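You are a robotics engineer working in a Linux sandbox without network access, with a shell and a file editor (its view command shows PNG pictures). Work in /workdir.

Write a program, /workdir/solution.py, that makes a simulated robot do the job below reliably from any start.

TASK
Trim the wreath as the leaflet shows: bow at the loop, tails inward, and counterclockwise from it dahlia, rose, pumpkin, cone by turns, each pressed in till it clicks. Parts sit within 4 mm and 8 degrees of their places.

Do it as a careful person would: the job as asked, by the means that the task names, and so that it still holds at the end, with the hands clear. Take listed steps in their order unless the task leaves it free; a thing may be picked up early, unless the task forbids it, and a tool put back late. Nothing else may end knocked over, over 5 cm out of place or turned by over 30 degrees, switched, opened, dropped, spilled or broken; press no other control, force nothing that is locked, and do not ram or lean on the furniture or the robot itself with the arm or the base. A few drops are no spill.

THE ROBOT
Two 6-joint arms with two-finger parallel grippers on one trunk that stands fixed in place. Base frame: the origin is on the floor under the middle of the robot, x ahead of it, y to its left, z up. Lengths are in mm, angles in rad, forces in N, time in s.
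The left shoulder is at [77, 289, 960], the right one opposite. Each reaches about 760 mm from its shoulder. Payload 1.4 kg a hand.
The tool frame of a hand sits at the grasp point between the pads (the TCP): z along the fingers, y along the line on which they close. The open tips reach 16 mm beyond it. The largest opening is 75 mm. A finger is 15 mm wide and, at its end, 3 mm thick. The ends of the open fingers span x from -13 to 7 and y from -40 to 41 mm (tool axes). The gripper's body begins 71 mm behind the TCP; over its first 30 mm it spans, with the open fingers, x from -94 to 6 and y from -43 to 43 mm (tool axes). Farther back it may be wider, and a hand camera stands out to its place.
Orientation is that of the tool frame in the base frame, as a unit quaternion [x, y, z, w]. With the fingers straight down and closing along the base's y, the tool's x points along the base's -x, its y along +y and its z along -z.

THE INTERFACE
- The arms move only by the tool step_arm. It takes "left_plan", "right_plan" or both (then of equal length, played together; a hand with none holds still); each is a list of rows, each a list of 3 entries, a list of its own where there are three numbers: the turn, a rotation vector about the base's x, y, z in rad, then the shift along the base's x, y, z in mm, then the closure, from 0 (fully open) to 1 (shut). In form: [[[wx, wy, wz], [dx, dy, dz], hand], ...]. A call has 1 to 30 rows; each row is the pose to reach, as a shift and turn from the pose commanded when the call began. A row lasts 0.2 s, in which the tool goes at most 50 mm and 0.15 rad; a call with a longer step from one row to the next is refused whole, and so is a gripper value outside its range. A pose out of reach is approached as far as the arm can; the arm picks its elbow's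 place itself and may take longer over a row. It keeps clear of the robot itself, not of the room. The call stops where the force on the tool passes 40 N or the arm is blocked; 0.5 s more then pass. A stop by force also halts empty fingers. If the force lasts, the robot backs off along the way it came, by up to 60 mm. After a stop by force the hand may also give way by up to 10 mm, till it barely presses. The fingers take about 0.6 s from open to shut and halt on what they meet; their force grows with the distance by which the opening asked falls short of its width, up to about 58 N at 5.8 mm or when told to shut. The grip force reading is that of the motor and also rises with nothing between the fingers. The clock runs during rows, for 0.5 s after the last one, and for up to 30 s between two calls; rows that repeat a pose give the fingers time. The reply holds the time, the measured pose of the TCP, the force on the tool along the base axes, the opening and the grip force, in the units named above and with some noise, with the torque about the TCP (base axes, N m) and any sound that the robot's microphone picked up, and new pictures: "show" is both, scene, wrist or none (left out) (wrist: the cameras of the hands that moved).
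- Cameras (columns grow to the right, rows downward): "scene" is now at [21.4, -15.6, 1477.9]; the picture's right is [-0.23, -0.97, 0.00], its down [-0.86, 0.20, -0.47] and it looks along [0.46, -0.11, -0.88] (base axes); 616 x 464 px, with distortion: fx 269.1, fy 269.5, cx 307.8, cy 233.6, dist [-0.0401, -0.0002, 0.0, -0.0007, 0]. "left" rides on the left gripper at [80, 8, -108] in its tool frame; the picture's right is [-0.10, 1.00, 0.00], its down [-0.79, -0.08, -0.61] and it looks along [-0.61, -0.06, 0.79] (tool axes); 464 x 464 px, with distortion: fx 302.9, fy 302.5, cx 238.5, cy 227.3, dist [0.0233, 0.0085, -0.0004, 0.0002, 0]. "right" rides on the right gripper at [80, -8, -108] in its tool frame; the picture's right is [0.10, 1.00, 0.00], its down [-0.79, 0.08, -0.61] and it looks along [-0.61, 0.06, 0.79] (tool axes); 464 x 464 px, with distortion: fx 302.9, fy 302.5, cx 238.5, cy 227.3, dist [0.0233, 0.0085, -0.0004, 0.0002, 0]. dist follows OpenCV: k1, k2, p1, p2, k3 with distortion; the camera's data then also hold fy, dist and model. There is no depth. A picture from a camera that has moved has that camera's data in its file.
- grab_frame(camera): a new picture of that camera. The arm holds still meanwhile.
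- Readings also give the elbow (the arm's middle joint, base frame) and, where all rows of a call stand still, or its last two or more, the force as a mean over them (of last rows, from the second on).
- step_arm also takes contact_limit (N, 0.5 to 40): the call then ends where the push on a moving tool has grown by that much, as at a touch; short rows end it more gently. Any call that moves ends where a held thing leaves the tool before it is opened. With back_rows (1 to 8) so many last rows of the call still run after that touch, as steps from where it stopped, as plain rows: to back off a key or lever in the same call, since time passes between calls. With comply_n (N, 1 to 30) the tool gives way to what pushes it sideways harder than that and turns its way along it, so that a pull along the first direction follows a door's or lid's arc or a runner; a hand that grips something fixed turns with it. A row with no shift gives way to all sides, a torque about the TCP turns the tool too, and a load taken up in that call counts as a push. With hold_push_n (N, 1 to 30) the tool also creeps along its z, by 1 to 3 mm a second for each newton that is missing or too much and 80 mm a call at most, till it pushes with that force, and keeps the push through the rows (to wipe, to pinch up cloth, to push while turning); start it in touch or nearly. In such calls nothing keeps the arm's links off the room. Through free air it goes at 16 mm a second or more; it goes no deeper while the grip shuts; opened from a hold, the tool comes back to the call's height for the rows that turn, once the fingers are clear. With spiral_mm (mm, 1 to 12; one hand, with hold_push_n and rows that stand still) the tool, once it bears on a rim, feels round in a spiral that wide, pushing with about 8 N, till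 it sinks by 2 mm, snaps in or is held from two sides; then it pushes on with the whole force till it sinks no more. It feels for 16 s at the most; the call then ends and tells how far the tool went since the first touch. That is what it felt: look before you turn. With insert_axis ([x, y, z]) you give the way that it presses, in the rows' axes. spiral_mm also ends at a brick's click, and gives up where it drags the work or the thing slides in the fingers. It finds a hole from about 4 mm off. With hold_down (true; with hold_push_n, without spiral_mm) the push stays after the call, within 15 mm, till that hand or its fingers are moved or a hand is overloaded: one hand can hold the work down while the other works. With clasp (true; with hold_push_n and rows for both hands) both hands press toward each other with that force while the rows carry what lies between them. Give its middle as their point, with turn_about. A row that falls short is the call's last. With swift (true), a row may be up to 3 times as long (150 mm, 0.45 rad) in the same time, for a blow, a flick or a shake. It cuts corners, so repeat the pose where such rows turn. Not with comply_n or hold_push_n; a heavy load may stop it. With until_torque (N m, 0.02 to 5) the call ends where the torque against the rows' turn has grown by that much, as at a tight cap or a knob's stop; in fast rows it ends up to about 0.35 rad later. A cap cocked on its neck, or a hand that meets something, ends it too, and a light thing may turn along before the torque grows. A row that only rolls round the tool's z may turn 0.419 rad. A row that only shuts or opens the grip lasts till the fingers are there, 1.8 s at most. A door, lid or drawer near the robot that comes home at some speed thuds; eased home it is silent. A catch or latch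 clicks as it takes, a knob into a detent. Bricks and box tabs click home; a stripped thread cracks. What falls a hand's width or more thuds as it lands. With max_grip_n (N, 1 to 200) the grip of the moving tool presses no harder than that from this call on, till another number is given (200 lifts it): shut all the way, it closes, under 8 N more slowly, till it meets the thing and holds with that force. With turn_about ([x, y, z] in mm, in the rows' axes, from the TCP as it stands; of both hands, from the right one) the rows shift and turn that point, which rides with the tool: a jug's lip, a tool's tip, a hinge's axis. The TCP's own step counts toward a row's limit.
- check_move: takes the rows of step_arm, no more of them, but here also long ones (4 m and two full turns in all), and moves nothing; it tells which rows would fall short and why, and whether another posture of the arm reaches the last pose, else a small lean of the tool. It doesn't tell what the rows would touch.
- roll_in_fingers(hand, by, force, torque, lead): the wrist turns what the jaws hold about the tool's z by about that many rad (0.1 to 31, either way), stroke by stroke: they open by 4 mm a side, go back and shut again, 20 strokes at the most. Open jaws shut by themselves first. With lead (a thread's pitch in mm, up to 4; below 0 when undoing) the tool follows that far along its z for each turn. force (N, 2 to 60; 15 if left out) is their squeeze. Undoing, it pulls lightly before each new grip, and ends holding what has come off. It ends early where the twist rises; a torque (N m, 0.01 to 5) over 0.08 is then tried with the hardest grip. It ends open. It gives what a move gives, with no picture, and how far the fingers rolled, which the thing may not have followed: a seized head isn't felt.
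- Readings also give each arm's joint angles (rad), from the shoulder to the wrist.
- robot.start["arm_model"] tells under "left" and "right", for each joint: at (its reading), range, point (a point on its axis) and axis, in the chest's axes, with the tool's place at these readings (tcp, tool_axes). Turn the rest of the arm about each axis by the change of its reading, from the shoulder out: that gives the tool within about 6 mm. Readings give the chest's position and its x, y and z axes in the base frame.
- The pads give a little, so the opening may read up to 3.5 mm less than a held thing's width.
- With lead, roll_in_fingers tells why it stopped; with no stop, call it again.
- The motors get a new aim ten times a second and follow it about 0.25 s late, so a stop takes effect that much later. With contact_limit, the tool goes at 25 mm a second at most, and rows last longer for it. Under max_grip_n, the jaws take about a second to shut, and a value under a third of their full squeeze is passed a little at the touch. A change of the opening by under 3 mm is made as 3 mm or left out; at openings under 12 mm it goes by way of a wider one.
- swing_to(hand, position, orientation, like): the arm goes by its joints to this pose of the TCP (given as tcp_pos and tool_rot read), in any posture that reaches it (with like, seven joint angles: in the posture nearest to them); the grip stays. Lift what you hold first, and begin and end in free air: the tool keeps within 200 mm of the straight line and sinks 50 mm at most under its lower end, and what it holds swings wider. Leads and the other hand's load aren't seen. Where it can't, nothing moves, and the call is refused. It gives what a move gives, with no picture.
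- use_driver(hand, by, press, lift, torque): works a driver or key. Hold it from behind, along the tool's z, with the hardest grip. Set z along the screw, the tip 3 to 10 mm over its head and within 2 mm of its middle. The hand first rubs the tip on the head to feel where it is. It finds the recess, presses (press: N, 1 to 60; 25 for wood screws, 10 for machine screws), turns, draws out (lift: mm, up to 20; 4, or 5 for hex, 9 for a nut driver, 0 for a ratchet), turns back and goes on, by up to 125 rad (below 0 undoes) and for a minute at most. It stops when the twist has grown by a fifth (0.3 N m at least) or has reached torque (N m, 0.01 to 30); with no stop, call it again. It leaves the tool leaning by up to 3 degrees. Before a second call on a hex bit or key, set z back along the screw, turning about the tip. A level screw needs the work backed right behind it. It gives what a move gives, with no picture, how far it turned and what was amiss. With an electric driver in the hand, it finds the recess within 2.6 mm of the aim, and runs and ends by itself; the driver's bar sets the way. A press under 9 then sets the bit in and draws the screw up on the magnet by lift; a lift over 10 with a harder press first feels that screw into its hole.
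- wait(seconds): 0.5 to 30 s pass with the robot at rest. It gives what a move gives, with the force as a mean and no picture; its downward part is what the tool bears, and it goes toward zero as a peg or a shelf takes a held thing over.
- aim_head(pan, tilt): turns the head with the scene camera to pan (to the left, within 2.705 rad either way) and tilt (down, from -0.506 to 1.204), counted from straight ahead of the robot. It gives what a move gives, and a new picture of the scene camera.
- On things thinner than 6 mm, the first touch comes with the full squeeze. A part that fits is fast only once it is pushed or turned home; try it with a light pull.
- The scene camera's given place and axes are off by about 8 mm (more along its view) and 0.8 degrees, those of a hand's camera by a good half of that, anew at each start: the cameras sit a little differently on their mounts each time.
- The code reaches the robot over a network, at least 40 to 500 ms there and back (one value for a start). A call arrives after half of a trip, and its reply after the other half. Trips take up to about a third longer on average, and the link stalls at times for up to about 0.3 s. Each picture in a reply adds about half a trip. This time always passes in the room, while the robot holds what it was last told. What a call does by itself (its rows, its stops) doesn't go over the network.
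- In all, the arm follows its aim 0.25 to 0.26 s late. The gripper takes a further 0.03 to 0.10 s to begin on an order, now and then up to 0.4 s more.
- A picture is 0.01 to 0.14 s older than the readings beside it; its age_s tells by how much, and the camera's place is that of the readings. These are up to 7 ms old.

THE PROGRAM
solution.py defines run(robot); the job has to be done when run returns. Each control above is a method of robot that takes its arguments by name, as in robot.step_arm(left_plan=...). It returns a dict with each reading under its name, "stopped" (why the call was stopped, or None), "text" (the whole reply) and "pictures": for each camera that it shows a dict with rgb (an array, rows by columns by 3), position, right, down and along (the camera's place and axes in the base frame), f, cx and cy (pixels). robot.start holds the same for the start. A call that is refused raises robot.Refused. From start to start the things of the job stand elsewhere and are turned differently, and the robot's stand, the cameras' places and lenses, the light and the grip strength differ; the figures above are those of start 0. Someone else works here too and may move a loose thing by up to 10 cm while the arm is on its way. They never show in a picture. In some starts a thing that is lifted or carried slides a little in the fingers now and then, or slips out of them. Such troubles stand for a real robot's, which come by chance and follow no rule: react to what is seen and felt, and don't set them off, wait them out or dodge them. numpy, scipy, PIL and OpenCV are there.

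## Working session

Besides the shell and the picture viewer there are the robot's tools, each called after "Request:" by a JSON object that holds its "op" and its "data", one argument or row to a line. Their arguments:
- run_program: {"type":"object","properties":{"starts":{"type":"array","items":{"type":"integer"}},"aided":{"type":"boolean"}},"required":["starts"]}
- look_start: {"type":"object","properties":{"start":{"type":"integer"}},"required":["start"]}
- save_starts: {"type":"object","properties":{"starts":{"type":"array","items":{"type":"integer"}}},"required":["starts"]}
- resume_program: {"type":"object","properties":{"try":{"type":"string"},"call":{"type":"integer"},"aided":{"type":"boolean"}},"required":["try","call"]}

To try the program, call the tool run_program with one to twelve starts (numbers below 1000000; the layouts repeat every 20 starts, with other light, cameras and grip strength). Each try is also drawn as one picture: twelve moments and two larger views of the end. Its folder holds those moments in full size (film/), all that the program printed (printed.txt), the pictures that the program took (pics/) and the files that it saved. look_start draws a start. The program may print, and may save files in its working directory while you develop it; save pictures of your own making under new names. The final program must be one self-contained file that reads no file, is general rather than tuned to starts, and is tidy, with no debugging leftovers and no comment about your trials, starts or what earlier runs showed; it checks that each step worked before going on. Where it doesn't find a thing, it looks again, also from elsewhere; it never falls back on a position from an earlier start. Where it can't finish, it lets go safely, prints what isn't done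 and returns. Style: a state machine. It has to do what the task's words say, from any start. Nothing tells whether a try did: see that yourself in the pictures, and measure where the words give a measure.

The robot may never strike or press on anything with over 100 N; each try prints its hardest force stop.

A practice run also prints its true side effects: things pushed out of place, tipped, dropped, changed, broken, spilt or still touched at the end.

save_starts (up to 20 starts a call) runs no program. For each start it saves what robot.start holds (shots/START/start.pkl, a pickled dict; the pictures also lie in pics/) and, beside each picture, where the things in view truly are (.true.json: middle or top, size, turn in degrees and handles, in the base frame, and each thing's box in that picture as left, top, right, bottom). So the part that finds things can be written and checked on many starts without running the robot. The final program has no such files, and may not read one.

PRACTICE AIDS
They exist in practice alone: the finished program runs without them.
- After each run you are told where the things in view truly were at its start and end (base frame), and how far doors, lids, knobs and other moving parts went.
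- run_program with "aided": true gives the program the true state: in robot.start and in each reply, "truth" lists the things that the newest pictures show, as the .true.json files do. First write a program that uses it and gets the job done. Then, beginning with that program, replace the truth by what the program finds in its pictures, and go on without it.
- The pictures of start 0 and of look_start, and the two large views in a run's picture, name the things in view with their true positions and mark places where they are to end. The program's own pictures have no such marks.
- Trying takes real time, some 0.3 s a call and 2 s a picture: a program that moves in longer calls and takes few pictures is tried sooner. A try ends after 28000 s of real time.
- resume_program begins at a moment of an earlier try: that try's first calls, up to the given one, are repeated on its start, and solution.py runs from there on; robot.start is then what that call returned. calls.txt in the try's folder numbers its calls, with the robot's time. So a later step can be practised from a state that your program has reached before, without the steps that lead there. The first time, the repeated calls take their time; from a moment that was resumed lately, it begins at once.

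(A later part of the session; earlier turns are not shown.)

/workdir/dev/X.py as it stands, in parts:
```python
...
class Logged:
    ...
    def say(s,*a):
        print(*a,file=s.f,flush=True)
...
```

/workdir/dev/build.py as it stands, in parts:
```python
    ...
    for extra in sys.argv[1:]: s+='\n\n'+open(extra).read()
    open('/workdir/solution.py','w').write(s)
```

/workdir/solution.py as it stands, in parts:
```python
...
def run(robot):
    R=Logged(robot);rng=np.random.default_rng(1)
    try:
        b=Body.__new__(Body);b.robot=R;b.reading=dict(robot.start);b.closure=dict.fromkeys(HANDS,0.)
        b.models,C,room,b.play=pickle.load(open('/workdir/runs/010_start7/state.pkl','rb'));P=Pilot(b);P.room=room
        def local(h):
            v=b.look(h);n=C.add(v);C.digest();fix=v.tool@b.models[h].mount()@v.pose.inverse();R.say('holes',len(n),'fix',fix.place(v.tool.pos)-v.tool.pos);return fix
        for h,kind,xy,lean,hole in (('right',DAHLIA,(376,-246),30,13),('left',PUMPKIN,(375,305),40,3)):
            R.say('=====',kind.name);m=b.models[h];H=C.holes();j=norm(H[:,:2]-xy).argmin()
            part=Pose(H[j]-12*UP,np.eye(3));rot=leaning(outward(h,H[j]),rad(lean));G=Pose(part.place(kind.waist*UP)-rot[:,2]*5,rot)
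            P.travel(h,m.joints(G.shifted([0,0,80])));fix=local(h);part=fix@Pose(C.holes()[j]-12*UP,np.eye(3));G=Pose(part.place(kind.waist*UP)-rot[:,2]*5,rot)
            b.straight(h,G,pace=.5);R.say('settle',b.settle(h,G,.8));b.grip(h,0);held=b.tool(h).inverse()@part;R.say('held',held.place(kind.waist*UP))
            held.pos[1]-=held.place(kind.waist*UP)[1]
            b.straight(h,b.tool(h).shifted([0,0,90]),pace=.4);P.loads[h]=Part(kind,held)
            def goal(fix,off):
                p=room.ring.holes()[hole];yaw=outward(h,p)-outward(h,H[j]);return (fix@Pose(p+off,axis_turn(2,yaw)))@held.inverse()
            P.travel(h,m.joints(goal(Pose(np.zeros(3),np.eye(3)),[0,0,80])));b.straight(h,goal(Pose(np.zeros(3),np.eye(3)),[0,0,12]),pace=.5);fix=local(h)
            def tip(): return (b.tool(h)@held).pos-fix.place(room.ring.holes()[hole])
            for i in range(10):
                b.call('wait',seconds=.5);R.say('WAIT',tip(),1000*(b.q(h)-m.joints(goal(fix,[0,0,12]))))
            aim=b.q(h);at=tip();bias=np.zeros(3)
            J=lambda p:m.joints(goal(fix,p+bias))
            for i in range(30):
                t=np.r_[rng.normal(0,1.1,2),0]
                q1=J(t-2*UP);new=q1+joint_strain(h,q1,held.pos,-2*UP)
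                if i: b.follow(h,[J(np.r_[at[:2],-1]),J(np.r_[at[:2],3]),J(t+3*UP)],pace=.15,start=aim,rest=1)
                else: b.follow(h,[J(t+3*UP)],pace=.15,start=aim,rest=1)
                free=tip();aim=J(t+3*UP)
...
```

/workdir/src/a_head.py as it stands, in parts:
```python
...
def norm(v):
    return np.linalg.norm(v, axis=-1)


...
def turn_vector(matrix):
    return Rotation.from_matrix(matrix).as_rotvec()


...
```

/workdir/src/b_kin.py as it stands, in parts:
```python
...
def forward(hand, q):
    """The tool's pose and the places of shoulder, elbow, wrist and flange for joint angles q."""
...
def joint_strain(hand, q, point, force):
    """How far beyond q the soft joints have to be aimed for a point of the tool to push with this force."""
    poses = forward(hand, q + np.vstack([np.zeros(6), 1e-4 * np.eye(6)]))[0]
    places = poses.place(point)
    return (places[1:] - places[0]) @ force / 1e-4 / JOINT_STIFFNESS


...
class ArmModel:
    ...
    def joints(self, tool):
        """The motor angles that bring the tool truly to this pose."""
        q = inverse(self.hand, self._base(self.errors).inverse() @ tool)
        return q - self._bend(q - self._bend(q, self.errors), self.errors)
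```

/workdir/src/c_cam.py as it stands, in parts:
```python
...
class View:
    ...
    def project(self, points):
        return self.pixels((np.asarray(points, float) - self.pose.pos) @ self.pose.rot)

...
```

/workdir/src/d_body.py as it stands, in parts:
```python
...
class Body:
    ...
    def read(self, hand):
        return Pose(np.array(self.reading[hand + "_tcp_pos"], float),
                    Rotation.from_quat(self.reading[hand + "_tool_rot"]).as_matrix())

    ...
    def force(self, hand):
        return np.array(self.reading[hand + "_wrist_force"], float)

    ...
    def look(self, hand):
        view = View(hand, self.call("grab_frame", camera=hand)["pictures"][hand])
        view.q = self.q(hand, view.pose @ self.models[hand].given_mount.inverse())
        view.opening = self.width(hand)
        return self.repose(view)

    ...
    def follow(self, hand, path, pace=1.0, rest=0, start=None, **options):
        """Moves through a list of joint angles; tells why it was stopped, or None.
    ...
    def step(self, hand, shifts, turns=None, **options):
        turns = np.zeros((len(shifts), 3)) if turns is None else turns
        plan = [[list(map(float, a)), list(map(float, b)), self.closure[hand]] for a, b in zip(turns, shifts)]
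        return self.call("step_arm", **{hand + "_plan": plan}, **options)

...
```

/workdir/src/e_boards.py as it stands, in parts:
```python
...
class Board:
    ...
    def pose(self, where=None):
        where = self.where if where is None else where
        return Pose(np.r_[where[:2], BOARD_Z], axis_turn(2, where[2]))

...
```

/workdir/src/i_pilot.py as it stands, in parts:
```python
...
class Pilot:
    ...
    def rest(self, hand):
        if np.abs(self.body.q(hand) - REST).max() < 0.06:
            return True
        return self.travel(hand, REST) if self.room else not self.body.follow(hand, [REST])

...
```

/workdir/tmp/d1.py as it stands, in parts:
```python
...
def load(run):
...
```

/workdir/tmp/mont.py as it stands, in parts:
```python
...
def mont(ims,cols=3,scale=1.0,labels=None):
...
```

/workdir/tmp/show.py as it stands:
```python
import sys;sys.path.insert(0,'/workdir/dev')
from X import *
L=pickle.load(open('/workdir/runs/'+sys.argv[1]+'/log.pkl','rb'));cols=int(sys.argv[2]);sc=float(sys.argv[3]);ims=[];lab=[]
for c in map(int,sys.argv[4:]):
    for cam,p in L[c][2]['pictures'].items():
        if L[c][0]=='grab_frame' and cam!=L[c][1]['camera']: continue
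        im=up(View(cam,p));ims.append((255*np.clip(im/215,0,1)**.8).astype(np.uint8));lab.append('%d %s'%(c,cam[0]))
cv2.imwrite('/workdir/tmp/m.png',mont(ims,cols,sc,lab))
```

Request:
{"op": "resume_program", "data": {
  "try": "010_start7",
  "call": 41,
  "aided": true
}}

```text
start 7: the program ran to its end; ended at 384 s after 169 calls; force stops 0; side effects: wr pumpkin2 is still touched; wr dahlia3 is still touched; picture: runs/012_start7/film.png
truly, at the start (base frame, mm): wreath ring middle [508.0, 75.0, 749.0], turned -90.0 degrees; dahlia pick middle [486.0, -315.0, 754.0], turned -126.0 degrees; rose pick middle [496.0, 464.0, 764.0], turned 158.0 degrees; pumpkin pick middle [510.0, -114.0, 758.0], turned 20.0 degrees; cone pick middle [357.0, 449.0, 761.0], turned 153.0 degrees; dahlia pick middle [707.0, 362.0, 762.0], turned 65.0 degrees; rose pick middle [737.0, 446.0, 764.0], turned 131.0 degrees; pumpkin pick middle [430.0, -321.0, 758.0], turned 54.0 degrees; cone pick middle [375.0, -165.0, 781.0], turned -90.0 degrees; dahlia pick middle [616.0, -246.0, 768.0], turned -90.0 degrees; rose pick middle [538.0, 306.0, 770.0], turned -90.0 degrees; pumpkin pick middle [375.0, 305.0, 776.0], turned -90.0 degrees; cone pick middle [615.0, 385.0, 781.0], turned -90.0 degrees; dahlia pick middle [376.0, -246.0, 768.0], turned -90.0 degrees; rose pick middle [458.0, 306.0, 770.0], turned -90.0 degrees; cone pick middle [744.0, -201.0, 762.0], turned -157.0 degrees
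truly, at the end (base frame, mm): wreath ring middle [504.0, 75.0, 749.0], turned -89.0 degrees; dahlia pick middle [486.0, -315.0, 754.0], turned -126.0 degrees; rose pick middle [496.0, 464.0, 764.0], turned 158.0 degrees; pumpkin pick middle [510.0, -114.0, 758.0], turned 20.0 degrees; cone pick middle [357.0, 449.0, 761.0], turned 153.0 degrees; dahlia pick middle [707.0, 362.0, 762.0], turned 65.0 degrees; rose pick middle [737.0, 446.0, 764.0], turned 131.0 degrees; pumpkin pick middle [430.0, -321.0, 758.0], turned 54.0 degrees; cone pick middle [375.0, -165.0, 781.0], turned -90.0 degrees; dahlia pick middle [616.0, -246.0, 768.0], turned -90.0 degrees; rose pick middle [538.0, 306.0, 770.0], turned -90.0 degrees; pumpkin pick middle [493.0, 297.0, 1260.0], turned -92.0 degrees; cone pick middle [615.0, 385.0, 781.0], turned -90.0 degrees; dahlia pick middle [503.0, -298.0, 1252.0], turned -94.0 degrees; rose pick middle [458.0, 306.0, 770.0], turned -90.0 degrees; pumpkin pick middle [756.0, -313.0, 758.0], turned -47.0 degrees
```

```bash
cd /workdir; grep -E "=====|PECK|WAIT|holes|held|heard|stopped" runs/012_start7/dev.txt | cut -c1-150
```

```text
===== dahlia
holes 9 fix [-0.1  -0.07  0.16]
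held [-0.2   0.04  5.24]
holes 4 fix [ 0.18 -0.31 -0.22]
WAIT [ 1.01  1.34 13.21] [ -0.6    4.19 -14.02  12.26  -3.63   3.55]
WAIT [ 0.94  1.29 13.11] [ -0.6    4.11 -13.42  11.74  -3.57   3.65]
WAIT [ 0.94  1.29 13.11] [ -0.6    4.11 -13.42  11.74  -3.57   3.65]
WAIT [ 0.89  1.28 13.11] [ -0.6    3.94 -13.12  11.61  -3.67   3.48]
WAIT [ 0.82  1.23 13.01] [ -0.6    3.86 -12.52  11.09  -3.61   3.58]
WAIT [ 0.82  1.23 13.01] [ -0.6    3.86 -12.52  11.09  -3.61   3.58]
WAIT [ 0.82  1.23 13.01] [ -0.6    3.86 -12.52  11.09  -3.61   3.58]
WAIT [ 0.82  1.23 12.91] [ -0.6    4.06 -12.4   10.77  -3.61   3.58]
WAIT [ 0.75  1.18 12.92] [ -0.6    3.78 -11.91  10.57  -3.55   3.68]
WAIT [ 0.75  1.18 12.82] [ -0.6    3.98 -11.79  10.25  -3.55   3.68]
PECK [0.38 0.9 ] free [1.23 0.73 4.29] land [ 0.75 -0.57 -6.12] [ 0.9  1.4 -0.3]
PECK [ 0.36 -1.43] free [ 1.03 -0.38 -1.33] land [ 0.36 -0.05 -4.81] [ 0.7  1.2 -0.9]
PECK [1.   0.49] free [ 1.16  0.07 -1.3 ] land [ 0.38 -0.39 -4.89] [0.8 0.  0.2]
PECK [-0.59  0.64] free [ 0.96 -0.56 -2.62] land [ 0.21 -0.19 -5.02] [ 1.  -0.1 -0.8]
PECK [0.4  0.32] free [ 0.87  0.14 -3.  ] land [ 0.16  0.03 -5.51] [ 0.  -0.2  1.6]
PECK [0.03 0.6 ] free [ 0.89 -0.07 -2.52] land [ 0.4  -0.53 -5.12] [1.1 0.5 0.8]
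PECK [-0.81 -0.18] free [ 0.75 -0.17 -2.72] land [ 0.19 -0.57 -5.22] [1.3 1.  0.5]
PECK [-0.53  0.66] free [ 0.65 -0.25 -2.52] land [ 0.21 -0.14 -4.22] [0.7 0.1 0.7]
PECK [ 0.04 -0.32] free [ 0.65 -0.15 -2.01] land [ 0.02 -0.07 -4.91] [ 1.6  0.3 -0.5]
PECK [-0.86 -0.28] free [ 0.02  0.13 -3.09] land [ 0.06 -0.33 -6.13] [ 1.3  0.5 -0.5]
PECK [ 0.01 -0.3 ] free [ 0.41  0.17 -2.51] land [-0.25 -0.18 -4.9 ] [ 1.1  0.6 -0.2]
PECK [1.42 1.11] free [ 0.18 -0.09 -2.48] land [-0.37 -0.25 -6.35] [-0.3 -0.2  1.1]
PECK [-2.98 -2.08] free [-0.59 -0.68 -0.03] land [-0.65 -0.3  -3.87] [0.8 0.  0.2]
PECK [-0.19 -0.46] free [-0.53 -0.01 -1.71] land [-0.99 -0.55 -4.5 ] [ 1.7 -0.4 -0.2]
PECK [0.24 0.24] free [-0.36 -0.1  -1.39] land [-0.89 -0.78 -5.08] [0.2 0.5 0.2]
PECK [ 2.33 -1.22] free [-0.1  -1.02 -2.66] land [-0.72 -0.88 -5.74] [0.3 0.5 0.9]
PECK [-0.42  2.25] free [-0.26 -0.84 -3.67] land [-0.91 -0.94 -5.65] [ 0.5 -1.1  0.1]
PECK [0.71 0.73] free [-0.56 -0.76 -3.37] land [-0.84 -0.34 -6.05] [ 0.3 -0.1  0.2]
PECK [-0.57 -1.81] free [-0.63 -0.66 -1.9 ] land [-1.43 -0.68 -4.58] [0.8 0.  0.1]
PECK [0.18 0.12] free [-0.26 -0.48 -0.97] land [-0.51 -1.7  -5.07] [ 1.3  0.6 -0.5]
PECK [-1.35 -0.75] free [-0.26 -1.3  -2.  ] land [-0.86 -1.31 -5.6 ] [ 1.5  0.5 -0.3]
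PECK [-0.08 -1.04] free [-0.26 -1.48 -1.98] land [-0.83 -1.44 -4.77] [ 0.4  0.4 -0.5]
PECK [-0.11  0.11] free [-0.   -1.09 -2.29] land [-0.65 -1.17 -5.5 ] [0.5 0.3 0.4]
PECK [ 0.04 -0.56] free [-0.5  -1.07 -2.91] land [-1.01 -1.12 -6.39] [ 0.4 -1.1  1. ]
PECK [0.65 0.98] free [-0.11 -0.56 -1.98] land [-1.35 -0.98 -6.14] [ 0.3 -0.7 -0.6]
PECK [ 0.35 -0.9 ] free [-0.78 -0.66 -2.4 ] land [-1.46 -1.13 -5.06] [0.2 0.  0.1]
PECK [ 0.8  -0.55] free [-1.09 -0.74 -2.65] land [-1.61 -0.96 -5.83] [-0.3 -0.5  0. ]
PECK [ 0.97 -1.18] free [-1.07 -0.98 -3.47] land [-1.51 -0.96 -5.94] [0.  0.  1.1]
PECK [ 1.01 -0.02] free [-0.93 -0.67 -3.55] land [-1.51 -1.01 -5.64] [ 0.5  1.6 -0.6]
PECK [-1.37 -0.35] free [-0.83 -1.09 -2.99] land [-1.55 -1.27 -5.6 ] [ 0.7 -0.2  0.7]
===== pumpkin
holes 5 fix [ 0.04 -0.13  0.06]
held [ 1.71 -0.83  4.43]
holes 5 fix [ 0.08  0.29 -0.06]
WAIT [ 0.12 -0.09 12.42] [-0.12 -0.75 -0.68  1.15  1.86  6.61]
WAIT [ 0.12 -0.09 12.42] [-0.12 -0.75 -0.68  1.15  1.86  6.61]
WAIT [ 0.12 -0.09 12.42] [-0.12 -0.75 -0.68  1.15  1.86  6.61]
WAIT [ 0.12 -0.09 12.42] [-0.12 -0.75 -0.68  1.15  1.86  6.61]
WAIT [ 0.12 -0.09 12.32] [-0.12 -0.51 -0.59  0.82  1.86  6.61]
WAIT [ 0.12 -0.09 12.32] [-0.12 -0.51 -0.59  0.82  1.86  6.61]
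WAIT [ 0.12 -0.09 12.32] [-0.12 -0.51 -0.59  0.82  1.86  6.61]
WAIT [ 0.12 -0.09 12.32] [-0.12 -0.51 -0.59  0.82  1.86  6.61]
WAIT [ 0.12 -0.18 12.32] [ 0.09 -0.45 -0.69  0.86  2.01  6.79]
WAIT [ 0.12 -0.18 12.22] [ 0.09 -0.21 -0.6   0.52  2.01  6.79]
PECK [0.06 0.3 ] free [ 0.78 -0.79  3.23] land [-0.29 -0.23 -5.45] [0.2 0.4 1. ]
PECK [-1.08 -1.22] free [-0.67 -1.22 -1.05] land [-0.96 -0.81 -5.34] [ 1.8 -0.1  0.2]
PECK [ 0.22 -0.51] free [-0.81 -1.02 -2.25] land [-1.79 -1.03 -5.93] [0.2 0.6 0.7]
PECK [0.26 0.84] free [-0.72 -0.45 -1.75] land [-1.81  0.01 -5.64] [-1.   0.1  0.4]
PECK [-1.81  0.28] free [-1.64 -0.1  -1.84] land [-2.42  0.01 -4.63] [1.5 0.  0.5]
PECK [ 1.35 -0.33] free [-1.22 -0.35 -2.25] land [-2.26  0.1  -7.43] [ 1.2 -0.5  0.6]
PECK [-0.89  0.83] free [-1.98 -0.33 -2.14] land [-2.55  0.16 -5.53] [ 1.8 -1.   0.2]
PECK [0.28 0.99] free [-1.97 -0.55 -2.74] land [-2.82  0.04 -6.72] [ 0.2 -0.5  0.8]
PECK [-0.38 -1.63] free [-1.98 -0.57 -2.44] land [-3.33 -0.48 -7.22] [0.1 0.2 0.2]
PECK [-0.12 -0.49] free [-2.55 -0.71 -2.63] land [-3.48 -0.81 -6.82] [ 0.  -0.1  0.4]
PECK [0.85 0.21] free [-2.49 -0.9  -1.44] land [-3.65 -0.73 -7.82] [0.2 0.3 0. ]
PECK [-1.79 -1.31] free [-3.52 -0.35 -2.83] land [-4.02 -0.15 -5.82] [0.1 1.1 0.7]
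PECK [0.97 0.75] free [-2.59 -0.22 -1.04] land [-4.21 -0.   -7.91] [1.  0.2 0.8]
PECK [-0.7 -0. ] free [-3.63 -0.81 -2.03] land [-4.92 -0.18 -7.21] [ 1.5 -0.5  0.1]
PECK [0.49 0.52] free [-3.26 -0.13 -0.63] land [-5.14 -0.28 -8.3 ] [ 0.4 -0.1 -0.1]
PECK [0.96 0.28] free [-4.05 -0.39 -1.23] land [-5.68 -0.23 -8.6 ] [0.7 0.4 0.3]
PECK [-0.1  -0.28] free [-3.89  0.1  -0.53] land [-6.09 -0.01 -8.69] [-0.3 -0.4  0.4]
PECK [ 1.16 -2.48] free [-5.18 -0.09 -1.81] land [-5.53  0.09 -9.49] [ 0.2 -0.7  0.6]
PECK [-0.15  0.04] free [-4.94 -0.58 -2.22] land [-5.8   0.07 -8.9 ] [1.1 0.  1.5]
PECK [-1.57  0.37] free [-4.93 -0.24 -2.12] land [-6.1   0.45 -7.5 ] [0.3 0.7 0.1]
PECK [-0.72  0.95] free [-2.63 -0.2   0.86] land [ 0.69 -1.06 -0.66] [-0.7  0.   1.3]
PECK [-0.14  0.74] free [ 0.4  -1.56  0.34] land [ 0.77 -1.56 -0.46] [ 0.2 -0.2  2.9]
PECK [1.34 0.42] free [ 0.16 -0.94  0.54] land [ 2.56 -1.02 -0.57] [0.6 0.5 4.2]
PECK [-0.96 -1.67] free [ 0.85 -2.3   0.33] land [ 2.16 -1.78 -0.27] [-0.4 -0.6  2.2]
PECK [ 1.93 -0.12] free [ 2.08 -2.14  1.13] land [ 3.09 -2.39 -0.48] [-1.4 -0.5  2.8]
PECK [-0.76  0.16] free [ 0.71 -2.2   0.24] land [ 0.85 -2.54 -0.56] [0.  0.  1.9]
PECK [-0.21  0.94] free [ 0.61 -2.07  0.14] land [ 0.97 -2.14 -0.57] [-0.9 -1.   2.3]
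PECK [0.04 0.02] free [ 0.24 -2.02  0.34] land [ 1.67 -2.2  -0.57] [-0.5  0.   2.6]
PECK [-0.79  0.52] free [ 1.18 -1.12  0.13] land [ 1.29 -2.12 -0.37] [ 0.9 -0.5  2.1]
PECK [-1.14  0.73] free [-0.19 -1.98  0.94] land [ 0.52 -1.56 -0.46] [ 0.8 -0.2  0.9]
```

```bash
cd /workdir; python3 - <<'E'
s=open('solution.py').read()
a=s.index("            for i in range(10):\n");z=s.index("    finally")
s=s[:a]+'''            J=lambda p:m.joints(goal(fix,p));hole_at=np.zeros(2)
            for i in range(22):
                a=rng.uniform(0,7);t=np.r_[hole_at+rng.uniform(.6,2.2)*np.array([np.cos(a),np.sin(a)]),0]
                q1=J(t+2*UP);d=q1-J(t+12*UP);d=np.where(d<0,-1,1)*np.maximum(np.abs(d),[.006,.008,.008,.012,.012,.012])
                b.follow(h,[J(tip()*[1,1,0]+10*UP),q1-1.6*d,q1-.6*d],pace=.3,rest=1);e0=1000*(b.q(h)-q1+.6*d)
                b.follow(h,[q1],pace=.15,rest=1);free=tip();e1=1000*(b.q(h)-q1)
                b.follow(h,[b.q(h)+J(t-6*UP)-q1],pace=.1,rest=1);at=tip()
                R.say('PECK','aim err',free-t-2*UP,'off',free[:2]-hole_at,'%.2f'%norm(free[:2]-hole_at),'land',at-np.r_[hole_at,0],'%.2f'%norm(at[:2]-hole_at),b.force(h))
                R.say('  e',e0,e1)
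                if at[2]<-2.5: hole_at=.5*hole_at+.5*at[:2]
                if i in (3,12): b.look(h)
            b.follow(h,[J(tip()*[1,1,0]+10*UP),J(40*UP)],pace=.3);b.look(h);P.rest(h)
'''+s[z:]
open('solution.py','w').write(s)
E
```

```text
(no output)
```

Request:
{"op": "resume_program", "data": {
  "try": "010_start7",
  "call": 41,
  "aided": true
}}

```text
start 7: the program ran to its end; ended at 308 s after 162 calls; force stops 0; side effects: wr pumpkin2 is still touched; wr dahlia3 is still touched; picture: runs/013_start7/film.png
truly, at the start (base frame, mm): wreath ring middle [508.0, 75.0, 749.0], turned -90.0 degrees; dahlia pick middle [486.0, -315.0, 754.0], turned -126.0 degrees; rose pick middle [496.0, 464.0, 764.0], turned 158.0 degrees; pumpkin pick middle [510.0, -114.0, 758.0], turned 20.0 degrees; cone pick middle [357.0, 449.0, 761.0], turned 153.0 degrees; dahlia pick middle [707.0, 362.0, 762.0], turned 65.0 degrees; rose pick middle [737.0, 446.0, 764.0], turned 131.0 degrees; pumpkin pick middle [430.0, -321.0, 758.0], turned 54.0 degrees; cone pick middle [375.0, -165.0, 781.0], turned -90.0 degrees; dahlia pick middle [616.0, -246.0, 768.0], turned -90.0 degrees; rose pick middle [538.0, 306.0, 770.0], turned -90.0 degrees; pumpkin pick middle [375.0, 305.0, 776.0], turned -90.0 degrees; cone pick middle [615.0, 385.0, 781.0], turned -90.0 degrees; dahlia pick middle [376.0, -246.0, 768.0], turned -90.0 degrees; rose pick middle [458.0, 306.0, 770.0], turned -90.0 degrees; cone pick middle [744.0, -201.0, 762.0], turned -157.0 degrees
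truly, at the end (base frame, mm): wreath ring middle [506.0, 75.0, 749.0], turned -90.0 degrees; dahlia pick middle [486.0, -315.0, 754.0], turned -126.0 degrees; rose pick middle [496.0, 464.0, 764.0], turned 158.0 degrees; pumpkin pick middle [510.0, -114.0, 758.0], turned 20.0 degrees; cone pick middle [357.0, 449.0, 761.0], turned 153.0 degrees; dahlia pick middle [707.0, 362.0, 762.0], turned 65.0 degrees; rose pick middle [737.0, 446.0, 764.0], turned 131.0 degrees; pumpkin pick middle [430.0, -321.0, 758.0], turned 54.0 degrees; cone pick middle [375.0, -165.0, 781.0], turned -90.0 degrees; dahlia pick middle [616.0, -246.0, 768.0], turned -90.0 degrees; rose pick middle [538.0, 306.0, 770.0], turned -90.0 degrees; pumpkin pick middle [493.0, 298.0, 1262.0], turned -90.0 degrees; cone pick middle [615.0, 385.0, 781.0], turned -90.0 degrees; dahlia pick middle [503.0, -300.0, 1252.0], turned -94.0 degrees; rose pick middle [458.0, 306.0, 770.0], turned -90.0 degrees; pumpkin pick middle [756.0, -313.0, 758.0], turned -47.0 degrees
```

```bash
cd /workdir; grep -E "=====|PECK|WAIT|holes|held|heard|stopped" runs/013_start7/dev.txt | cut -c1-150; grep -E "^  e" runs/013_start7/dev.txt | awk 'NR%4==1'
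```

```text
===== dahlia
holes 9 fix [-0.1  -0.07  0.16]
held [-0.22  1.1   5.21]
holes 4 fix [ 0.17 -0.23 -0.19]
PECK aim err [-1.25  1.07 -0.12] off [-3.17  0.16] 3.18 land [-2.31  0.33  0.05] 2.33 [-1.7 -0.3  4.6]
PECK aim err [-0.51  1.1  -1.43] off [0.62 2.9 ] 2.96 land [1.79 3.08 0.14] 3.57 [-0.6 -0.7  3.2]
PECK aim err [-0.12  1.16 -0.91] off [-0.86  2.21] 2.37 land [0.97 2.67 0.12] 2.84 [-0.8  0.   2. ]
PECK aim err [-1.17 -0.39 -0.7 ] off [-0.06 -0.98] 0.98 land [ 2.17 -0.58 -3.36] 2.25 [-0.1 -0.1  0.2]
PECK aim err [-0.45 -0.87  0.37] off [-0.94 -1.29] 1.60 land [ 0.05 -0.44 -4.65] 0.44 [-0.1 -0.2 -0.4]
PECK aim err [0.13 0.21 0.53] off [ 0.91 -1.03] 1.37 land [ 1.9  -0.33  0.4 ] 1.92 [-1.1 -0.6  2.1]
PECK aim err [ 0.59 -0.65 -0.24] off [-0.66  0.72] 0.98 land [-0.06  0.81 -1.27] 0.81 [-1.4 -0.4  1.9]
PECK aim err [-1.68  1.96 -0.51] off [-2.37  3.09] 3.90 land [-2.14  3.22  0.09] 3.86 [-1.2 -0.5  3.1]
PECK aim err [ 0.64  0.43 -0.36] off [1.37 1.43] 1.98 land [1.87 1.58 0.22] 2.45 [-2.  -0.3  4.9]
PECK aim err [-0.71 -0.62 -1.11] off [-0.56  0.39] 0.68 land [ 0.88  0.75 -0.86] 1.16 [-2.  -1.8  2.9]
PECK aim err [0.28 0.5  0.24] off [ 0.82 -0.4 ] 0.91 land [ 1.76 -0.3   0.33] 1.79 [ 0.  -0.7  3.5]
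PECK aim err [-0.72 -0.87  0.13] off [-2.82 -1.41] 3.16 land [-2.08 -0.64  0.22] 2.18 [-0.8 -0.8  2.4]
PECK aim err [0.46 1.7  0.34] off [2.04 2.46] 3.20 land [ 3.44  3.29 -0.1 ] 4.76 [-0.9 -0.1  5. ]
PECK aim err [-0.94 -0.02 -0.11] off [-1.78 -0.65] 1.89 land [ 0.02 -0.75 -4.64] 0.75 [-1.4  0.5 -0.4]
PECK aim err [0.29 0.13 0.65] off [1.22 2.07] 2.40 land [1.62 2.32 0.15] 2.83 [-1.1 -0.5  5.6]
PECK aim err [-0.44  0.72 -0.14] off [-1.14  0.36] 1.20 land [ 0.37  0.88 -0.78] 0.96 [ 0.3 -0.7  0.7]
PECK aim err [0.45 2.   0.86] off [-0.18  0.27] 0.32 land [ 0.71  0.14 -0.97] 0.73 [-0.4 -0.9  1.5]
PECK aim err [-0.35  0.67  0.51] off [-1.2  -1.22] 1.71 land [ 0.38 -0.52 -0.93] 0.65 [-1.3  0.   2.1]
PECK aim err [-0.5  -0.87 -0.51] off [ 0.89 -0.47] 1.01 land [ 1.31 -0.65 -0.42] 1.46 [-1.5 -1.5  1.2]
PECK aim err [-0.86  0.65 -0.22] off [-1.56  0.6 ] 1.67 land [-0.22  0.7  -3.14] 0.73 [-0.2  0.1  1.1]
PECK aim err [-1.34  1.69 -1.  ] off [-1.77 -0.23] 1.79 land [-0.34  0.31 -3.64] 0.46 [ 0.  -0.9 -0.2]
PECK aim err [-0.51  0.65  0.38] off [-1.05 -0.21] 1.07 land [-0.27 -0.48 -3.45] 0.55 [-0.6  0.1  0.9]
===== pumpkin
holes 5 fix [ 0.09 -0.29  0.08]
held [-0.93  0.04  4.67]
holes 5 fix [-0.07 -0.3  -0.13]
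PECK aim err [ 0.17 -1.57  0.33] off [ 1.48 -2.12] 2.59 land [ 4.89 -3.06 -0.55] 5.77 [-0.5  0.4  2. ]
PECK aim err [-2.19 -0.08 -1.35] off [-3.83 -0.84] 3.92 land [ 1.85 -2.05 -0.63] 2.77 [-0.4 -0.2  1.9]
PECK aim err [0.19 0.34 0.64] off [1.17 1.99] 2.31 land [ 5.35  1.36 -0.65] 5.52 [ 0.  -0.1  1.4]
PECK aim err [-0.94 -0.04 -0.67] off [-0.81 -1.9 ] 2.06 land [ 1.85 -2.29 -1.36] 2.94 [-3.3  0.9  3.2]
PECK aim err [-2.53 -0.79 -2.26] off [-2.1   1.05] 2.34 land [ 1.19  0.44 -5.85] 1.27 [-0.2 -0.1  0.8]
PECK aim err [-1.97  0.24 -1.67] off [-1.81  0.96] 2.04 land [ 0.42  0.23 -5.26] 0.48 [-0.2  0.3  0.1]
PECK aim err [-1.47  1.41 -1.49] off [0.43 0.84] 0.94 land [ 5.63 -0.26 -0.67] 5.64 [-0.9  1.1  1.3]
PECK aim err [-1.04 -2.27 -0.57] off [ 0.3  -2.47] 2.49 land [ 4.75 -2.52 -0.56] 5.37 [-0.3  0.   1. ]
PECK aim err [-1.61 -1.31 -0.67] off [-1.82 -0.74] 1.96 land [ 0.02 -0.74 -2.16] 0.74 [-2.6  0.   3.3]
PECK aim err [-0.05 -0.55 -0.36] off [-0.38 -2.27] 2.30 land [ 3.99 -3.46 -0.65] 5.28 [-0.6 -0.2  1.7]
PECK aim err [-1.05 -2.28 -0.98] off [-0.1  -2.73] 2.73 land [ 3.87 -3.6  -0.56] 5.29 [-0.2 -0.4  1.7]
PECK aim err [-1.06  0.03  0.33] off [-0.96  1.65] 1.91 land [ 0.58  0.43 -1.66] 0.72 [-1.8 -0.1  4.9]
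PECK aim err [ 1.04  0.49 -0.59] off [ 2.75 -0.8 ] 2.86 land [ 5.79 -1.6  -0.57] 6.01 [-1.4  1.3  1.2]
PECK aim err [-1.59 -3.2  -0.56] off [-0.91 -2.01] 2.20 land [ 0.18 -1.03 -1.86] 1.04 [-2.3 -0.2  5.2]
PECK aim err [ 0.62  0.15 -0.17] off [1.89 0.13] 1.90 land [ 5.86 -1.03 -0.86] 5.94 [-1.4  0.5  2.2]
PECK aim err [ 0.86 -0.44  0.84] off [ 0.51 -0.97] 1.09 land [-0.16 -0.86 -5.25] 0.88 [-0.5 -0.1  0.2]
PECK aim err [-1.64 -2.95 -0.87] off [-1.64 -5.02] 5.28 land [ 3.1  -5.9  -0.26] 6.67 [-0.2  0.4  0.3]
PECK aim err [-1.89  0.01 -1.39] off [-0.11 -0.95] 0.95 land [ 0.25 -0.76 -1.58] 0.80 [-3.4 -0.1  3.6]
PECK aim err [-0.69 -0.41 -1.16] off [-0.78 -1.4 ] 1.60 land [-0.03 -1.1  -1.36] 1.10 [-3.4  1.1  5.7]
PECK aim err [ 1.04 -2.56 -0.16] off [ 1.62 -3.3 ] 3.68 land [ 5.03 -3.98 -0.65] 6.41 [-0.3 -0.7  1.9]
PECK aim err [-1.63 -1.08 -1.26] off [-1.01 -1.39] 1.71 land [ 0.06 -1.5  -1.56] 1.50 [-3.7  1.3  4.3]
PECK aim err [-0.85  0.22 -0.67] off [-0.09 -0.2 ] 0.22 land [ 0.23 -0.24 -1.77] 0.33 [-2.3  0.6  4.5]
  e [ 2.97 -0.42  1.93 -5.44  5.62  0.38] [ 4.58 -1.23  2.65 -1.03  3.48  0.93]
  e [ -3.66   2.65   6.23 -10.13  -9.55  -0.64] [-0.06 -3.19  3.87 -0.42  2.56 -0.3 ]
  e [  2.01  12.94   1.83 -13.47   0.35   0.21] [ 1.21  2.08 -1.29 -2.51  2.69 -0.24]
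  e [  3.39   9.55  10.13 -15.69   3.64   2.22] [ 3.75  3.2  -7.31  4.03  1.73 -3.9 ]
  e [ -1.49   8.02   8.28 -11.31  -9.37  -2.33] [ 2.11 -0.95 -0.26 -4.11 -1.36  4.09]
  e [ 1.02  1.74  6.93 -6.91  3.13  1.57] [ 4.62  2.1   0.45 -0.98  0.92  1.91]
  e [1.98 6.48 9.99 0.88 4.45 0.46] [-0.9  -2.06  1.68 -1.65 -0.06  0.6 ]
  e [-4.9  -2.05  6.66 -6.24  5.03  0.39] [-0.58  3.35 -5.21 12.83  4.65  0.91]
  e [ 0.24  5.36 12.25 -6.63  3.49  0.18] [ 3.84  3.15 -4.24  6.92 -1.64  4.44]
  e [-2.73  9.48  5.22 -8.38  0.18 -0.44] [ 1.05  1.36 -0.36 -2.81  4.69  2.13]
  e [ -4.74  10.67   5.6  -19.58   3.3   -5.23] [-0.18  1.86  1.9  -2.29 -2.68  1.41]
```

```bash
cd /workdir
python3 - <<'E'
s=open('solution.py').read()
a=s.index("            for i in range(22):\n");z=s.index("            b.follow(h,[J(tip()*[1,1,0]+10*UP),J(40*UP)]")
s=s[:a]+'''            aim=None
            for i in range(20):
                a=rng.uniform(0,7);t=np.r_[hole_at+rng.uniform(.5,2.5)*np.array([np.cos(a),np.sin(a)]),0]
                if aim is not None: b.follow(h,[b.q(h),J(tip()*[1,1,0]+9*UP)],pace=.3,start=aim,rest=1)
                b.follow(h,[J(t+9*UP),J(t+3*UP)],pace=.2,rest=1);free=tip()
                q0=b.q(h);Jr=lambda d:q0+J(np.r_[t[:2],0]+d)-J(np.r_[t[:2],free[2]])
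                ff=joint_strain(h,q0,held.pos,-1.5*UP);A=3. if i%2 else 4.5
                ph=np.arange(1,21)*np.pi/4;rr=A*np.minimum(np.arange(1,21)/12,np.arange(19,-1,-1)/3).clip(0,1)
                rows=[Jr([0,0,(free[2]-1.5)/2]),Jr([0,0,-1.5]),Jr([0,0,-1.5])+ff/2]+[Jr([r*np.cos(p),r*np.sin(p),-1.5])+ff for r,p in zip(rr,ph)]
                o=forward(h,q0)[0];w=forward(h,np.array(rows))[0];b.step(h,w.pos-o.pos,turn_vector(w.rot@o.rot.T));aim=rows[-1];at=tip()
                R.say('PECK',A,'off',free[:2]-hole_at,'%.2f'%norm(free[:2]-hole_at),'land',at-np.r_[hole_at,0],'%.2f'%norm(at[:2]-hole_at),b.force(h))
                if at[2]<-2.5: hole_at=.4*hole_at+.6*at[:2]
            b.follow(h,[b.q(h)],pace=.3,start=aim)
'''+s[z:]
s=s.replace("('left',PUMPKIN,(375,305),40,3)","('left',PUMPKIN,(375,305),45,3)")
open('solution.py','w').write(s)
E
```

```text
(no output)
```

Request:
{"op": "resume_program", "data": {
  "try": "010_start7",
  "call": 41,
  "aided": true
}}

```text
start 7: the program ran to its end; ended at 454 s after 149 calls; force stops 0; side effects: wr pumpkin2 is still touched; wr dahlia3 is still touched; picture: runs/014_start7/film.png
truly, at the start (base frame, mm): wreath ring middle [508.0, 75.0, 749.0], turned -90.0 degrees; dahlia pick middle [486.0, -315.0, 754.0], turned -126.0 degrees; rose pick middle [496.0, 464.0, 764.0], turned 158.0 degrees; pumpkin pick middle [510.0, -114.0, 758.0], turned 20.0 degrees; cone pick middle [357.0, 449.0, 761.0], turned 153.0 degrees; dahlia pick middle [707.0, 362.0, 762.0], turned 65.0 degrees; rose pick middle [737.0, 446.0, 764.0], turned 131.0 degrees; pumpkin pick middle [430.0, -321.0, 758.0], turned 54.0 degrees; cone pick middle [375.0, -165.0, 781.0], turned -90.0 degrees; dahlia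 pick middle [616.0, -246.0, 768.0], turned -90.0 degrees; rose pick middle [538.0, 306.0, 770.0], turned -90.0 degrees; pumpkin pick middle [375.0, 305.0, 776.0], turned -90.0 degrees; cone pick middle [615.0, 385.0, 781.0], turned -90.0 degrees; dahlia pick middle [376.0, -246.0, 768.0], turned -90.0 degrees; rose pick middle [458.0, 306.0, 770.0], turned -90.0 degrees; cone pick middle [744.0, -201.0, 762.0], turned -157.0 degrees
truly, at the end (base frame, mm): wreath ring middle [505.0, 75.0, 749.0], turned -90.0 degrees; dahlia pick middle [486.0, -315.0, 754.0], turned -126.0 degrees; rose pick middle [496.0, 464.0, 764.0], turned 158.0 degrees; pumpkin pick middle [510.0, -114.0, 758.0], turned 20.0 degrees; cone pick middle [357.0, 449.0, 761.0], turned 153.0 degrees; dahlia pick middle [707.0, 362.0, 762.0], turned 65.0 degrees; rose pick middle [737.0, 446.0, 764.0], turned 131.0 degrees; pumpkin pick middle [430.0, -321.0, 758.0], turned 54.0 degrees; cone pick middle [375.0, -165.0, 781.0], turned -90.0 degrees; dahlia pick middle [616.0, -246.0, 768.0], turned -90.0 degrees; rose pick middle [538.0, 306.0, 770.0], turned -90.0 degrees; pumpkin pick middle [493.0, 301.0, 1260.0], turned -90.0 degrees; cone pick middle [615.0, 385.0, 781.0], turned -90.0 degrees; dahlia pick middle [502.0, -298.0, 1253.0], turned -94.0 degrees; rose pick middle [458.0, 306.0, 770.0], turned -90.0 degrees; pumpkin pick middle [756.0, -313.0, 758.0], turned -47.0 degrees
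```

```bash
cd /workdir; grep -E "=====|PECK|WAIT|holes|held|heard|stopped" runs/014_start7/dev.txt | cut -c1-150
```

```text
===== dahlia
holes 9 fix [-0.13  0.09  0.09]
held [-1.09  0.44  4.93]
holes 4 fix [ 0.29 -0.72 -0.24]
PECK 4.5 off [-1.85 -0.21] 1.86 land [-1.28  0.27 -0.27] 1.31 [-0.2  0.1  3.8]
PECK 3.0 off [1.34 1.67] 2.14 land [1.56 2.63 0.28] 3.06 [ 0.1 -0.6  2.2]
PECK 4.5 off [1.92 3.57] 4.06 land [ 1.29  4.25 -0.25] 4.44 [0.5 0.  2.8]
PECK 3.0 off [3.71 4.34] 5.71 land [ 3.45  4.74 -0.28] 5.86 [-0.4  0.5  4.1]
PECK 4.5 off [2.2  0.68] 2.31 land [ 1.07 -0.11 -6.22] 1.08 [1.9 1.  0.1]
PECK 3.0 off [1.52 1.01] 1.83 land [ 1.72  2.59 -0.4 ] 3.11 [-0.3  0.2  2.7]
PECK 4.5 off [3.48 3.24] 4.75 land [ 3.93  3.37 -0.22] 5.18 [ 0.3 -0.5  3.8]
PECK 3.0 off [1.42 2.3 ] 2.70 land [ 1.08  3.21 -0.15] 3.39 [ 0.1 -0.4  3.6]
PECK 4.5 off [2.93 4.  ] 4.96 land [2.71 4.02 0.23] 4.85 [1.4 1.1 0.8]
PECK 3.0 off [4.14 3.75] 5.58 land [ 3.78  3.32 -0.48] 5.04 [-0.9 -0.8  3.9]
PECK 4.5 off [2.35 2.57] 3.48 land [ 1.82  2.38 -0.09] 3.00 [ 0.  -0.4  3.3]
PECK 3.0 off [1.58 0.78] 1.77 land [ 0.35 -0.73 -7.65] 0.81 [0.6 0.5 0.2]
PECK 4.5 off [2.06 1.39] 2.49 land [ 3.12  3.13 -0.34] 4.42 [ 0.1 -0.3  4.2]
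PECK 3.0 off [2.65 1.65] 3.12 land [ 2.42  1.91 -0.16] 3.09 [-0.8  0.2  1.7]
PECK 4.5 off [4.49 2.85] 5.32 land [ 6.18  4.27 -0.3 ] 7.51 [0.5 0.  2.9]
PECK 3.0 off [1.84 1.  ] 2.09 land [-0.31  0.12 -6.78] 0.33 [ 1.2 -0.4 -1. ]
PECK 4.5 off [0.56 0.06] 0.56 land [-1.32  0.08 -5.25] 1.32 [ 1.2  0.3 -0.5]
PECK 3.0 off [-0.09 -0.58] 0.59 land [-0.58 -0.65 -4.97] 0.87 [1.5 0.3 0.5]
PECK 4.5 off [3.53 1.49] 3.83 land [ 4.04  1.7  -0.15] 4.39 [-0.3  0.   4.2]
PECK 3.0 off [2.13 0.67] 2.24 land [ 2.06  1.81 -0.23] 2.74 [-0.2  0.4  3.3]
===== pumpkin
holes 5 fix [ 0.03 -0.19  0.02]
held [0.22 0.8  5.76]
holes 4 fix [-0.09 -0.35 -0.04]
PECK 4.5 off [-1.16 -2.93] 3.15 land [ 1.65 -4.91 -0.45] 5.18 [-0.5  0.5  1.8]
PECK 3.0 off [ 4.07 -4.58] 6.13 land [ 4.72 -4.61 -0.35] 6.59 [-1.5 -0.2  3.2]
PECK 4.5 off [ 5.44 -2.26] 5.89 land [ 7.91 -3.85 -0.36] 8.80 [0.8 0.2 1.2]
PECK 3.0 off [ 1.31 -2.23] 2.59 land [ 0.9  -1.71 -4.25] 1.93 [ 1.1  0.1 -0.8]
PECK 4.5 off [2.54 1.45] 2.92 land [ 6.66  1.14 -0.38] 6.76 [0.2 0.1 1.3]
PECK 3.0 off [ 3.35 -0.47] 3.39 land [ 3.61 -1.7  -0.38] 3.99 [-0.7  1.1  3.2]
PECK 4.5 off [ 4.06 -2.72] 4.89 land [ 6.87 -3.21 -0.26] 7.59 [0.4 0.2 2.4]
PECK 3.0 off [ 2.91 -0.47] 2.94 land [-0.33 -0.6  -7.58] 0.69 [0.7 0.3 0.2]
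PECK 4.5 off [ 4.53 -0.95] 4.63 land [ 7.96 -2.52 -0.66] 8.35 [ 0.  -0.2  3.4]
PECK 3.0 off [ 4.89 -1.59] 5.14 land [ 5.98 -2.35 -0.48] 6.43 [-0.9  0.6  1.2]
PECK 4.5 off [ 3.2 -2.9] 4.32 land [ 5.88 -3.17 -0.36] 6.68 [-0.2  0.1  2.6]
PECK 3.0 off [ 3.23 -1.84] 3.72 land [ 6.44 -0.8  -0.47] 6.49 [-1.4  0.8  3.1]
PECK 4.5 off [ 6.34 -2.71] 6.89 land [ 9.59 -3.58 -0.45] 10.24 [-0.1 -0.7  1.6]
PECK 3.0 off [ 1.4  -0.86] 1.65 land [-1.35  0.05 -7.27] 1.35 [0.4 0.1 0.6]
PECK 4.5 off [1.44 0.74] 1.62 land [ 5.22  0.21 -0.58] 5.23 [-1.2  0.2  2.2]
PECK 3.0 off [ 4.47 -0.79] 4.54 land [ 6.05 -1.74 -0.54] 6.30 [-1.6 -0.3  3.3]
PECK 4.5 off [ 4.6  -0.98] 4.71 land [ 7.53 -2.29 -0.76] 7.87 [ 0.1 -0.4  0.9]
PECK 3.0 off [ 3.52 -0.53] 3.56 land [ 4.88 -0.56 -0.27] 4.92 [-0.4  0.9  2.6]
PECK 4.5 off [ 3.16 -1.84] 3.66 land [ 6.04 -4.82 -0.35] 7.73 [-0.3 -0.6  1.4]
PECK 3.0 off [ 4.26 -3.84] 5.74 land [ 5.69 -3.97 -0.18] 6.94 [0.4 0.6 1.5]
```

```bash
cd /workdir
cat tmp/d1.py; python3 tmp/show.py 008_start4 3 1.0 93 95 97 99 101; grep -h "bow" runs/008_start4/dev.txt | head
```

```text
import sys;sys.path.insert(0,'/workdir/dev')
from X import *
def load(run):
    L=pickle.load(open('/workdir/runs/%s/log.pkl'%run,'rb'));M=models_of(L[0][2])
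    e,w,t=pickle.load(open('/workdir/runs/'+run+'/cal.pkl','rb'))
    for h in HANDS: M[h].errors=e[h][0]
    V=log_views(L,M)
    for v in V: repose(v,M)
    room=find_room([v for v in V if v.camera=='scene'][1])
    scene_boards=[b.holes() for b in [room.ring]+room.racks]
    for b,x in zip([room.ring]+room.racks,w): b.where=x
    T=[]
    for n,k,r in L:
        for t in r.get('truth',[]):
            if ('pick' in t['name'] or 'bow' in t['name']) and not any(u['name']==t['name'] and norm(np.array(u['centre'])-t['centre'])<10 for u in T): T.append(t)
    return L,M,V,room,T,np.vstack(scene_boards)
if __name__=='__main__':
  for s in (0,3,4,7,13):
    L,M,V,room,T,_=load('008_start%d'%s);holes=np.vstack([b.holes() for b in [room.ring]+room.racks])
    print(s,len(T),'ring err',room.ring.where-true_ring(L[0][2]).where,[r.where*[1,1,57.3] for r in room.racks])
    for h in HANDS:
        print(h,np.degrees(M[h].errors[:9]),M[h].errors[9:12],np.degrees(M[h].errors[12:17]),M[h].errors[17:])
        res=[]
        for v in V:
            if v.camera!=h or v.call<4: continue
            sp=find_holes(v.rgb)
            if not len(sp): continue
            d=norm(sp[:,None]-v.project(holes));ok=d.min(1)<8
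            if ok.any(): res.append(np.median(d.min(1)[ok]))
        print('   ',np.round(res,1))
VIEW ribbon bow [ 476. -476.  760.] 93
VIEW ribbon bow [ 476. -476.  760.] 95
VIEW ribbon bow [ 476. -476.  760.] 97
VIEW ribbon bow [ 476. -476.  760.] 99
VIEW ribbon bow [ 476. -476.  760.] 101
```

View /workdir/tmp/m.png

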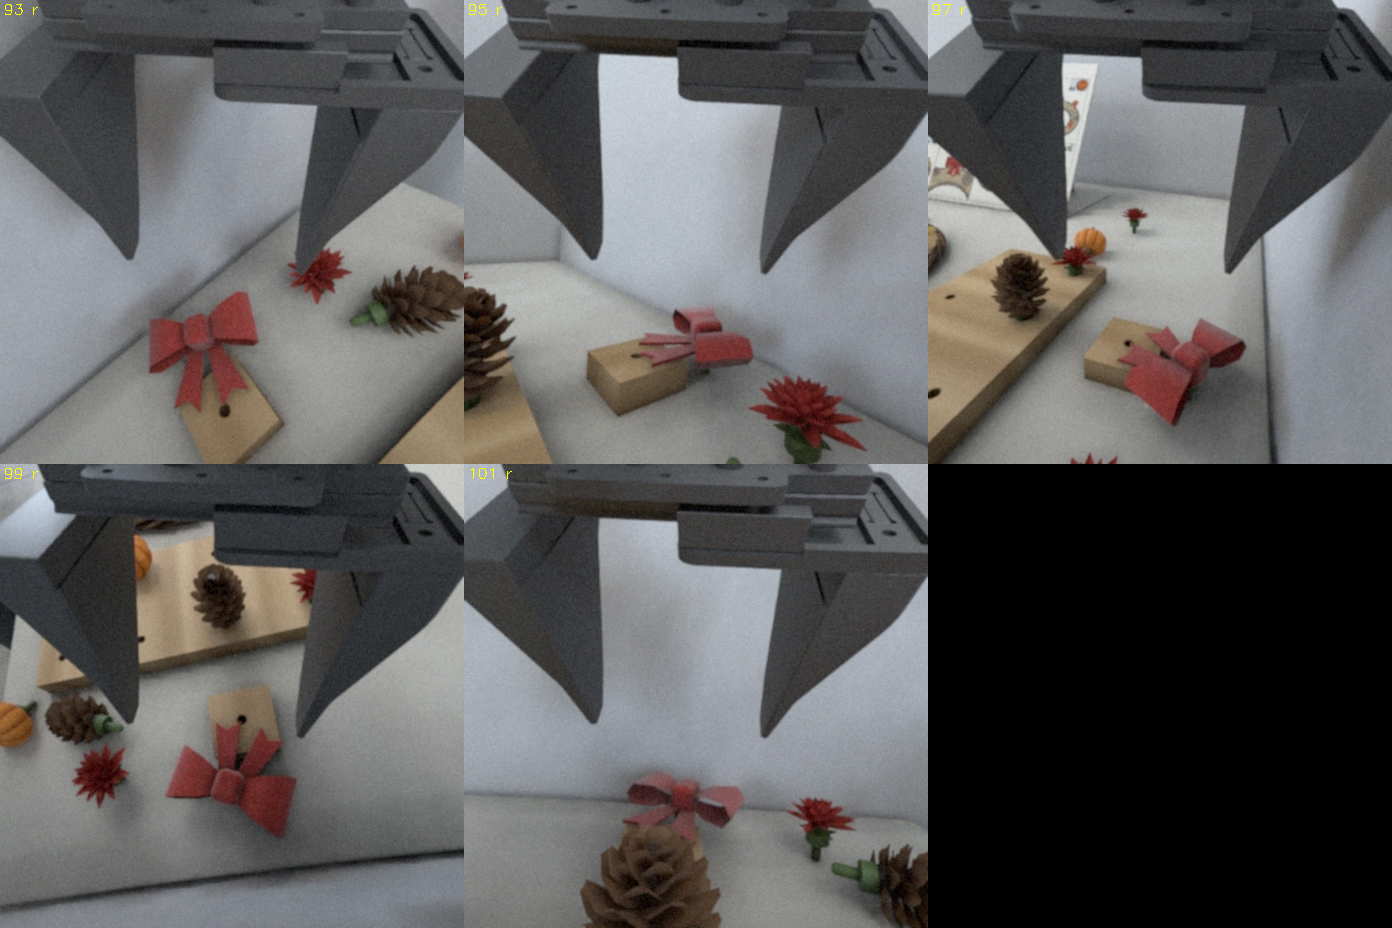

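```bash
cd /workdir; cat > tmp/z2.py <<'E'
from d1 import *
ims=[];lab=[]
for s in (0,3,4,7,13):
    L,M,V,room,T,_=load('008_start%d'%s)
    t=[t for t in T if 'bow' in t['name']][0];print(s,t,room.block,room.wall)
    calls=[int(l.split()[-1]) for l in open('runs/008_start%d/dev.txt'%s) if l.startswith('VIEW ribbon')]
    for v in V:
        if v.call in calls:
            p=v.project(np.array(t['centre'],float));d=norm(v.pose.pos-t['centre']);r=int(60*303/d)
            im=cv2.getRectSubPix(v.rgb,(2*r,2*r),tuple(map(float,p)))[::-1,::-1,::-1]
            ims.append(cv2.resize((255*np.clip(im/200,0,1)**.8).astype(np.uint8),(280,280),interpolation=cv2.INTER_CUBIC));lab.append('%d:%d'%(s,v.call))
    while len(ims)%5: ims.append(ims[-1]*0);lab.append('')
cv2.imwrite('tmp/m.png',mont(ims,5,1,lab))
import json
for s in range(20):
    st=pickle.load(open('shots/%d/start.pkl'%s,'rb'));tt=[]
    for f in glob.glob('shots/%d/pics/*.true.json'%s):
        j=json.load(open(f));j=j if isinstance(j,list) else j.get('things',j)
        tt+=[t for t in j if 'bow' in t['name']]
    print(s,[(t['centre'],t.get('yaw'),t.get('tilt'),t.get('size')) for t in tt[:1]])
E
PYTHONPATH=tmp python3 tmp/z2.py
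```

```text
Traceback (most recent call last):
  File "/workdir/tmp/z2.py", line 1, in <module>
    from d1 import *
  File "/workdir/tmp/d1.py", line 2, in <module>
    from X import *
  File "/workdir/dev/X.py", line 3, in <module>
    from S import *
  File "/workdir/dev/S.py", line 3, in <module>
    for _f in sorted(glob.glob('/workdir/src/*.py')): exec(compile(open(_f).read(),_f,'exec'))
                                                      ~~~~^^^^^^^^^^^^^^^^^^^^^^^^^^^^^^^^^^^^
  File "/workdir/src/a_head.py", line 8, in <module>
    import cv2
ModuleNotFoundError: No module named 'cv2'
```

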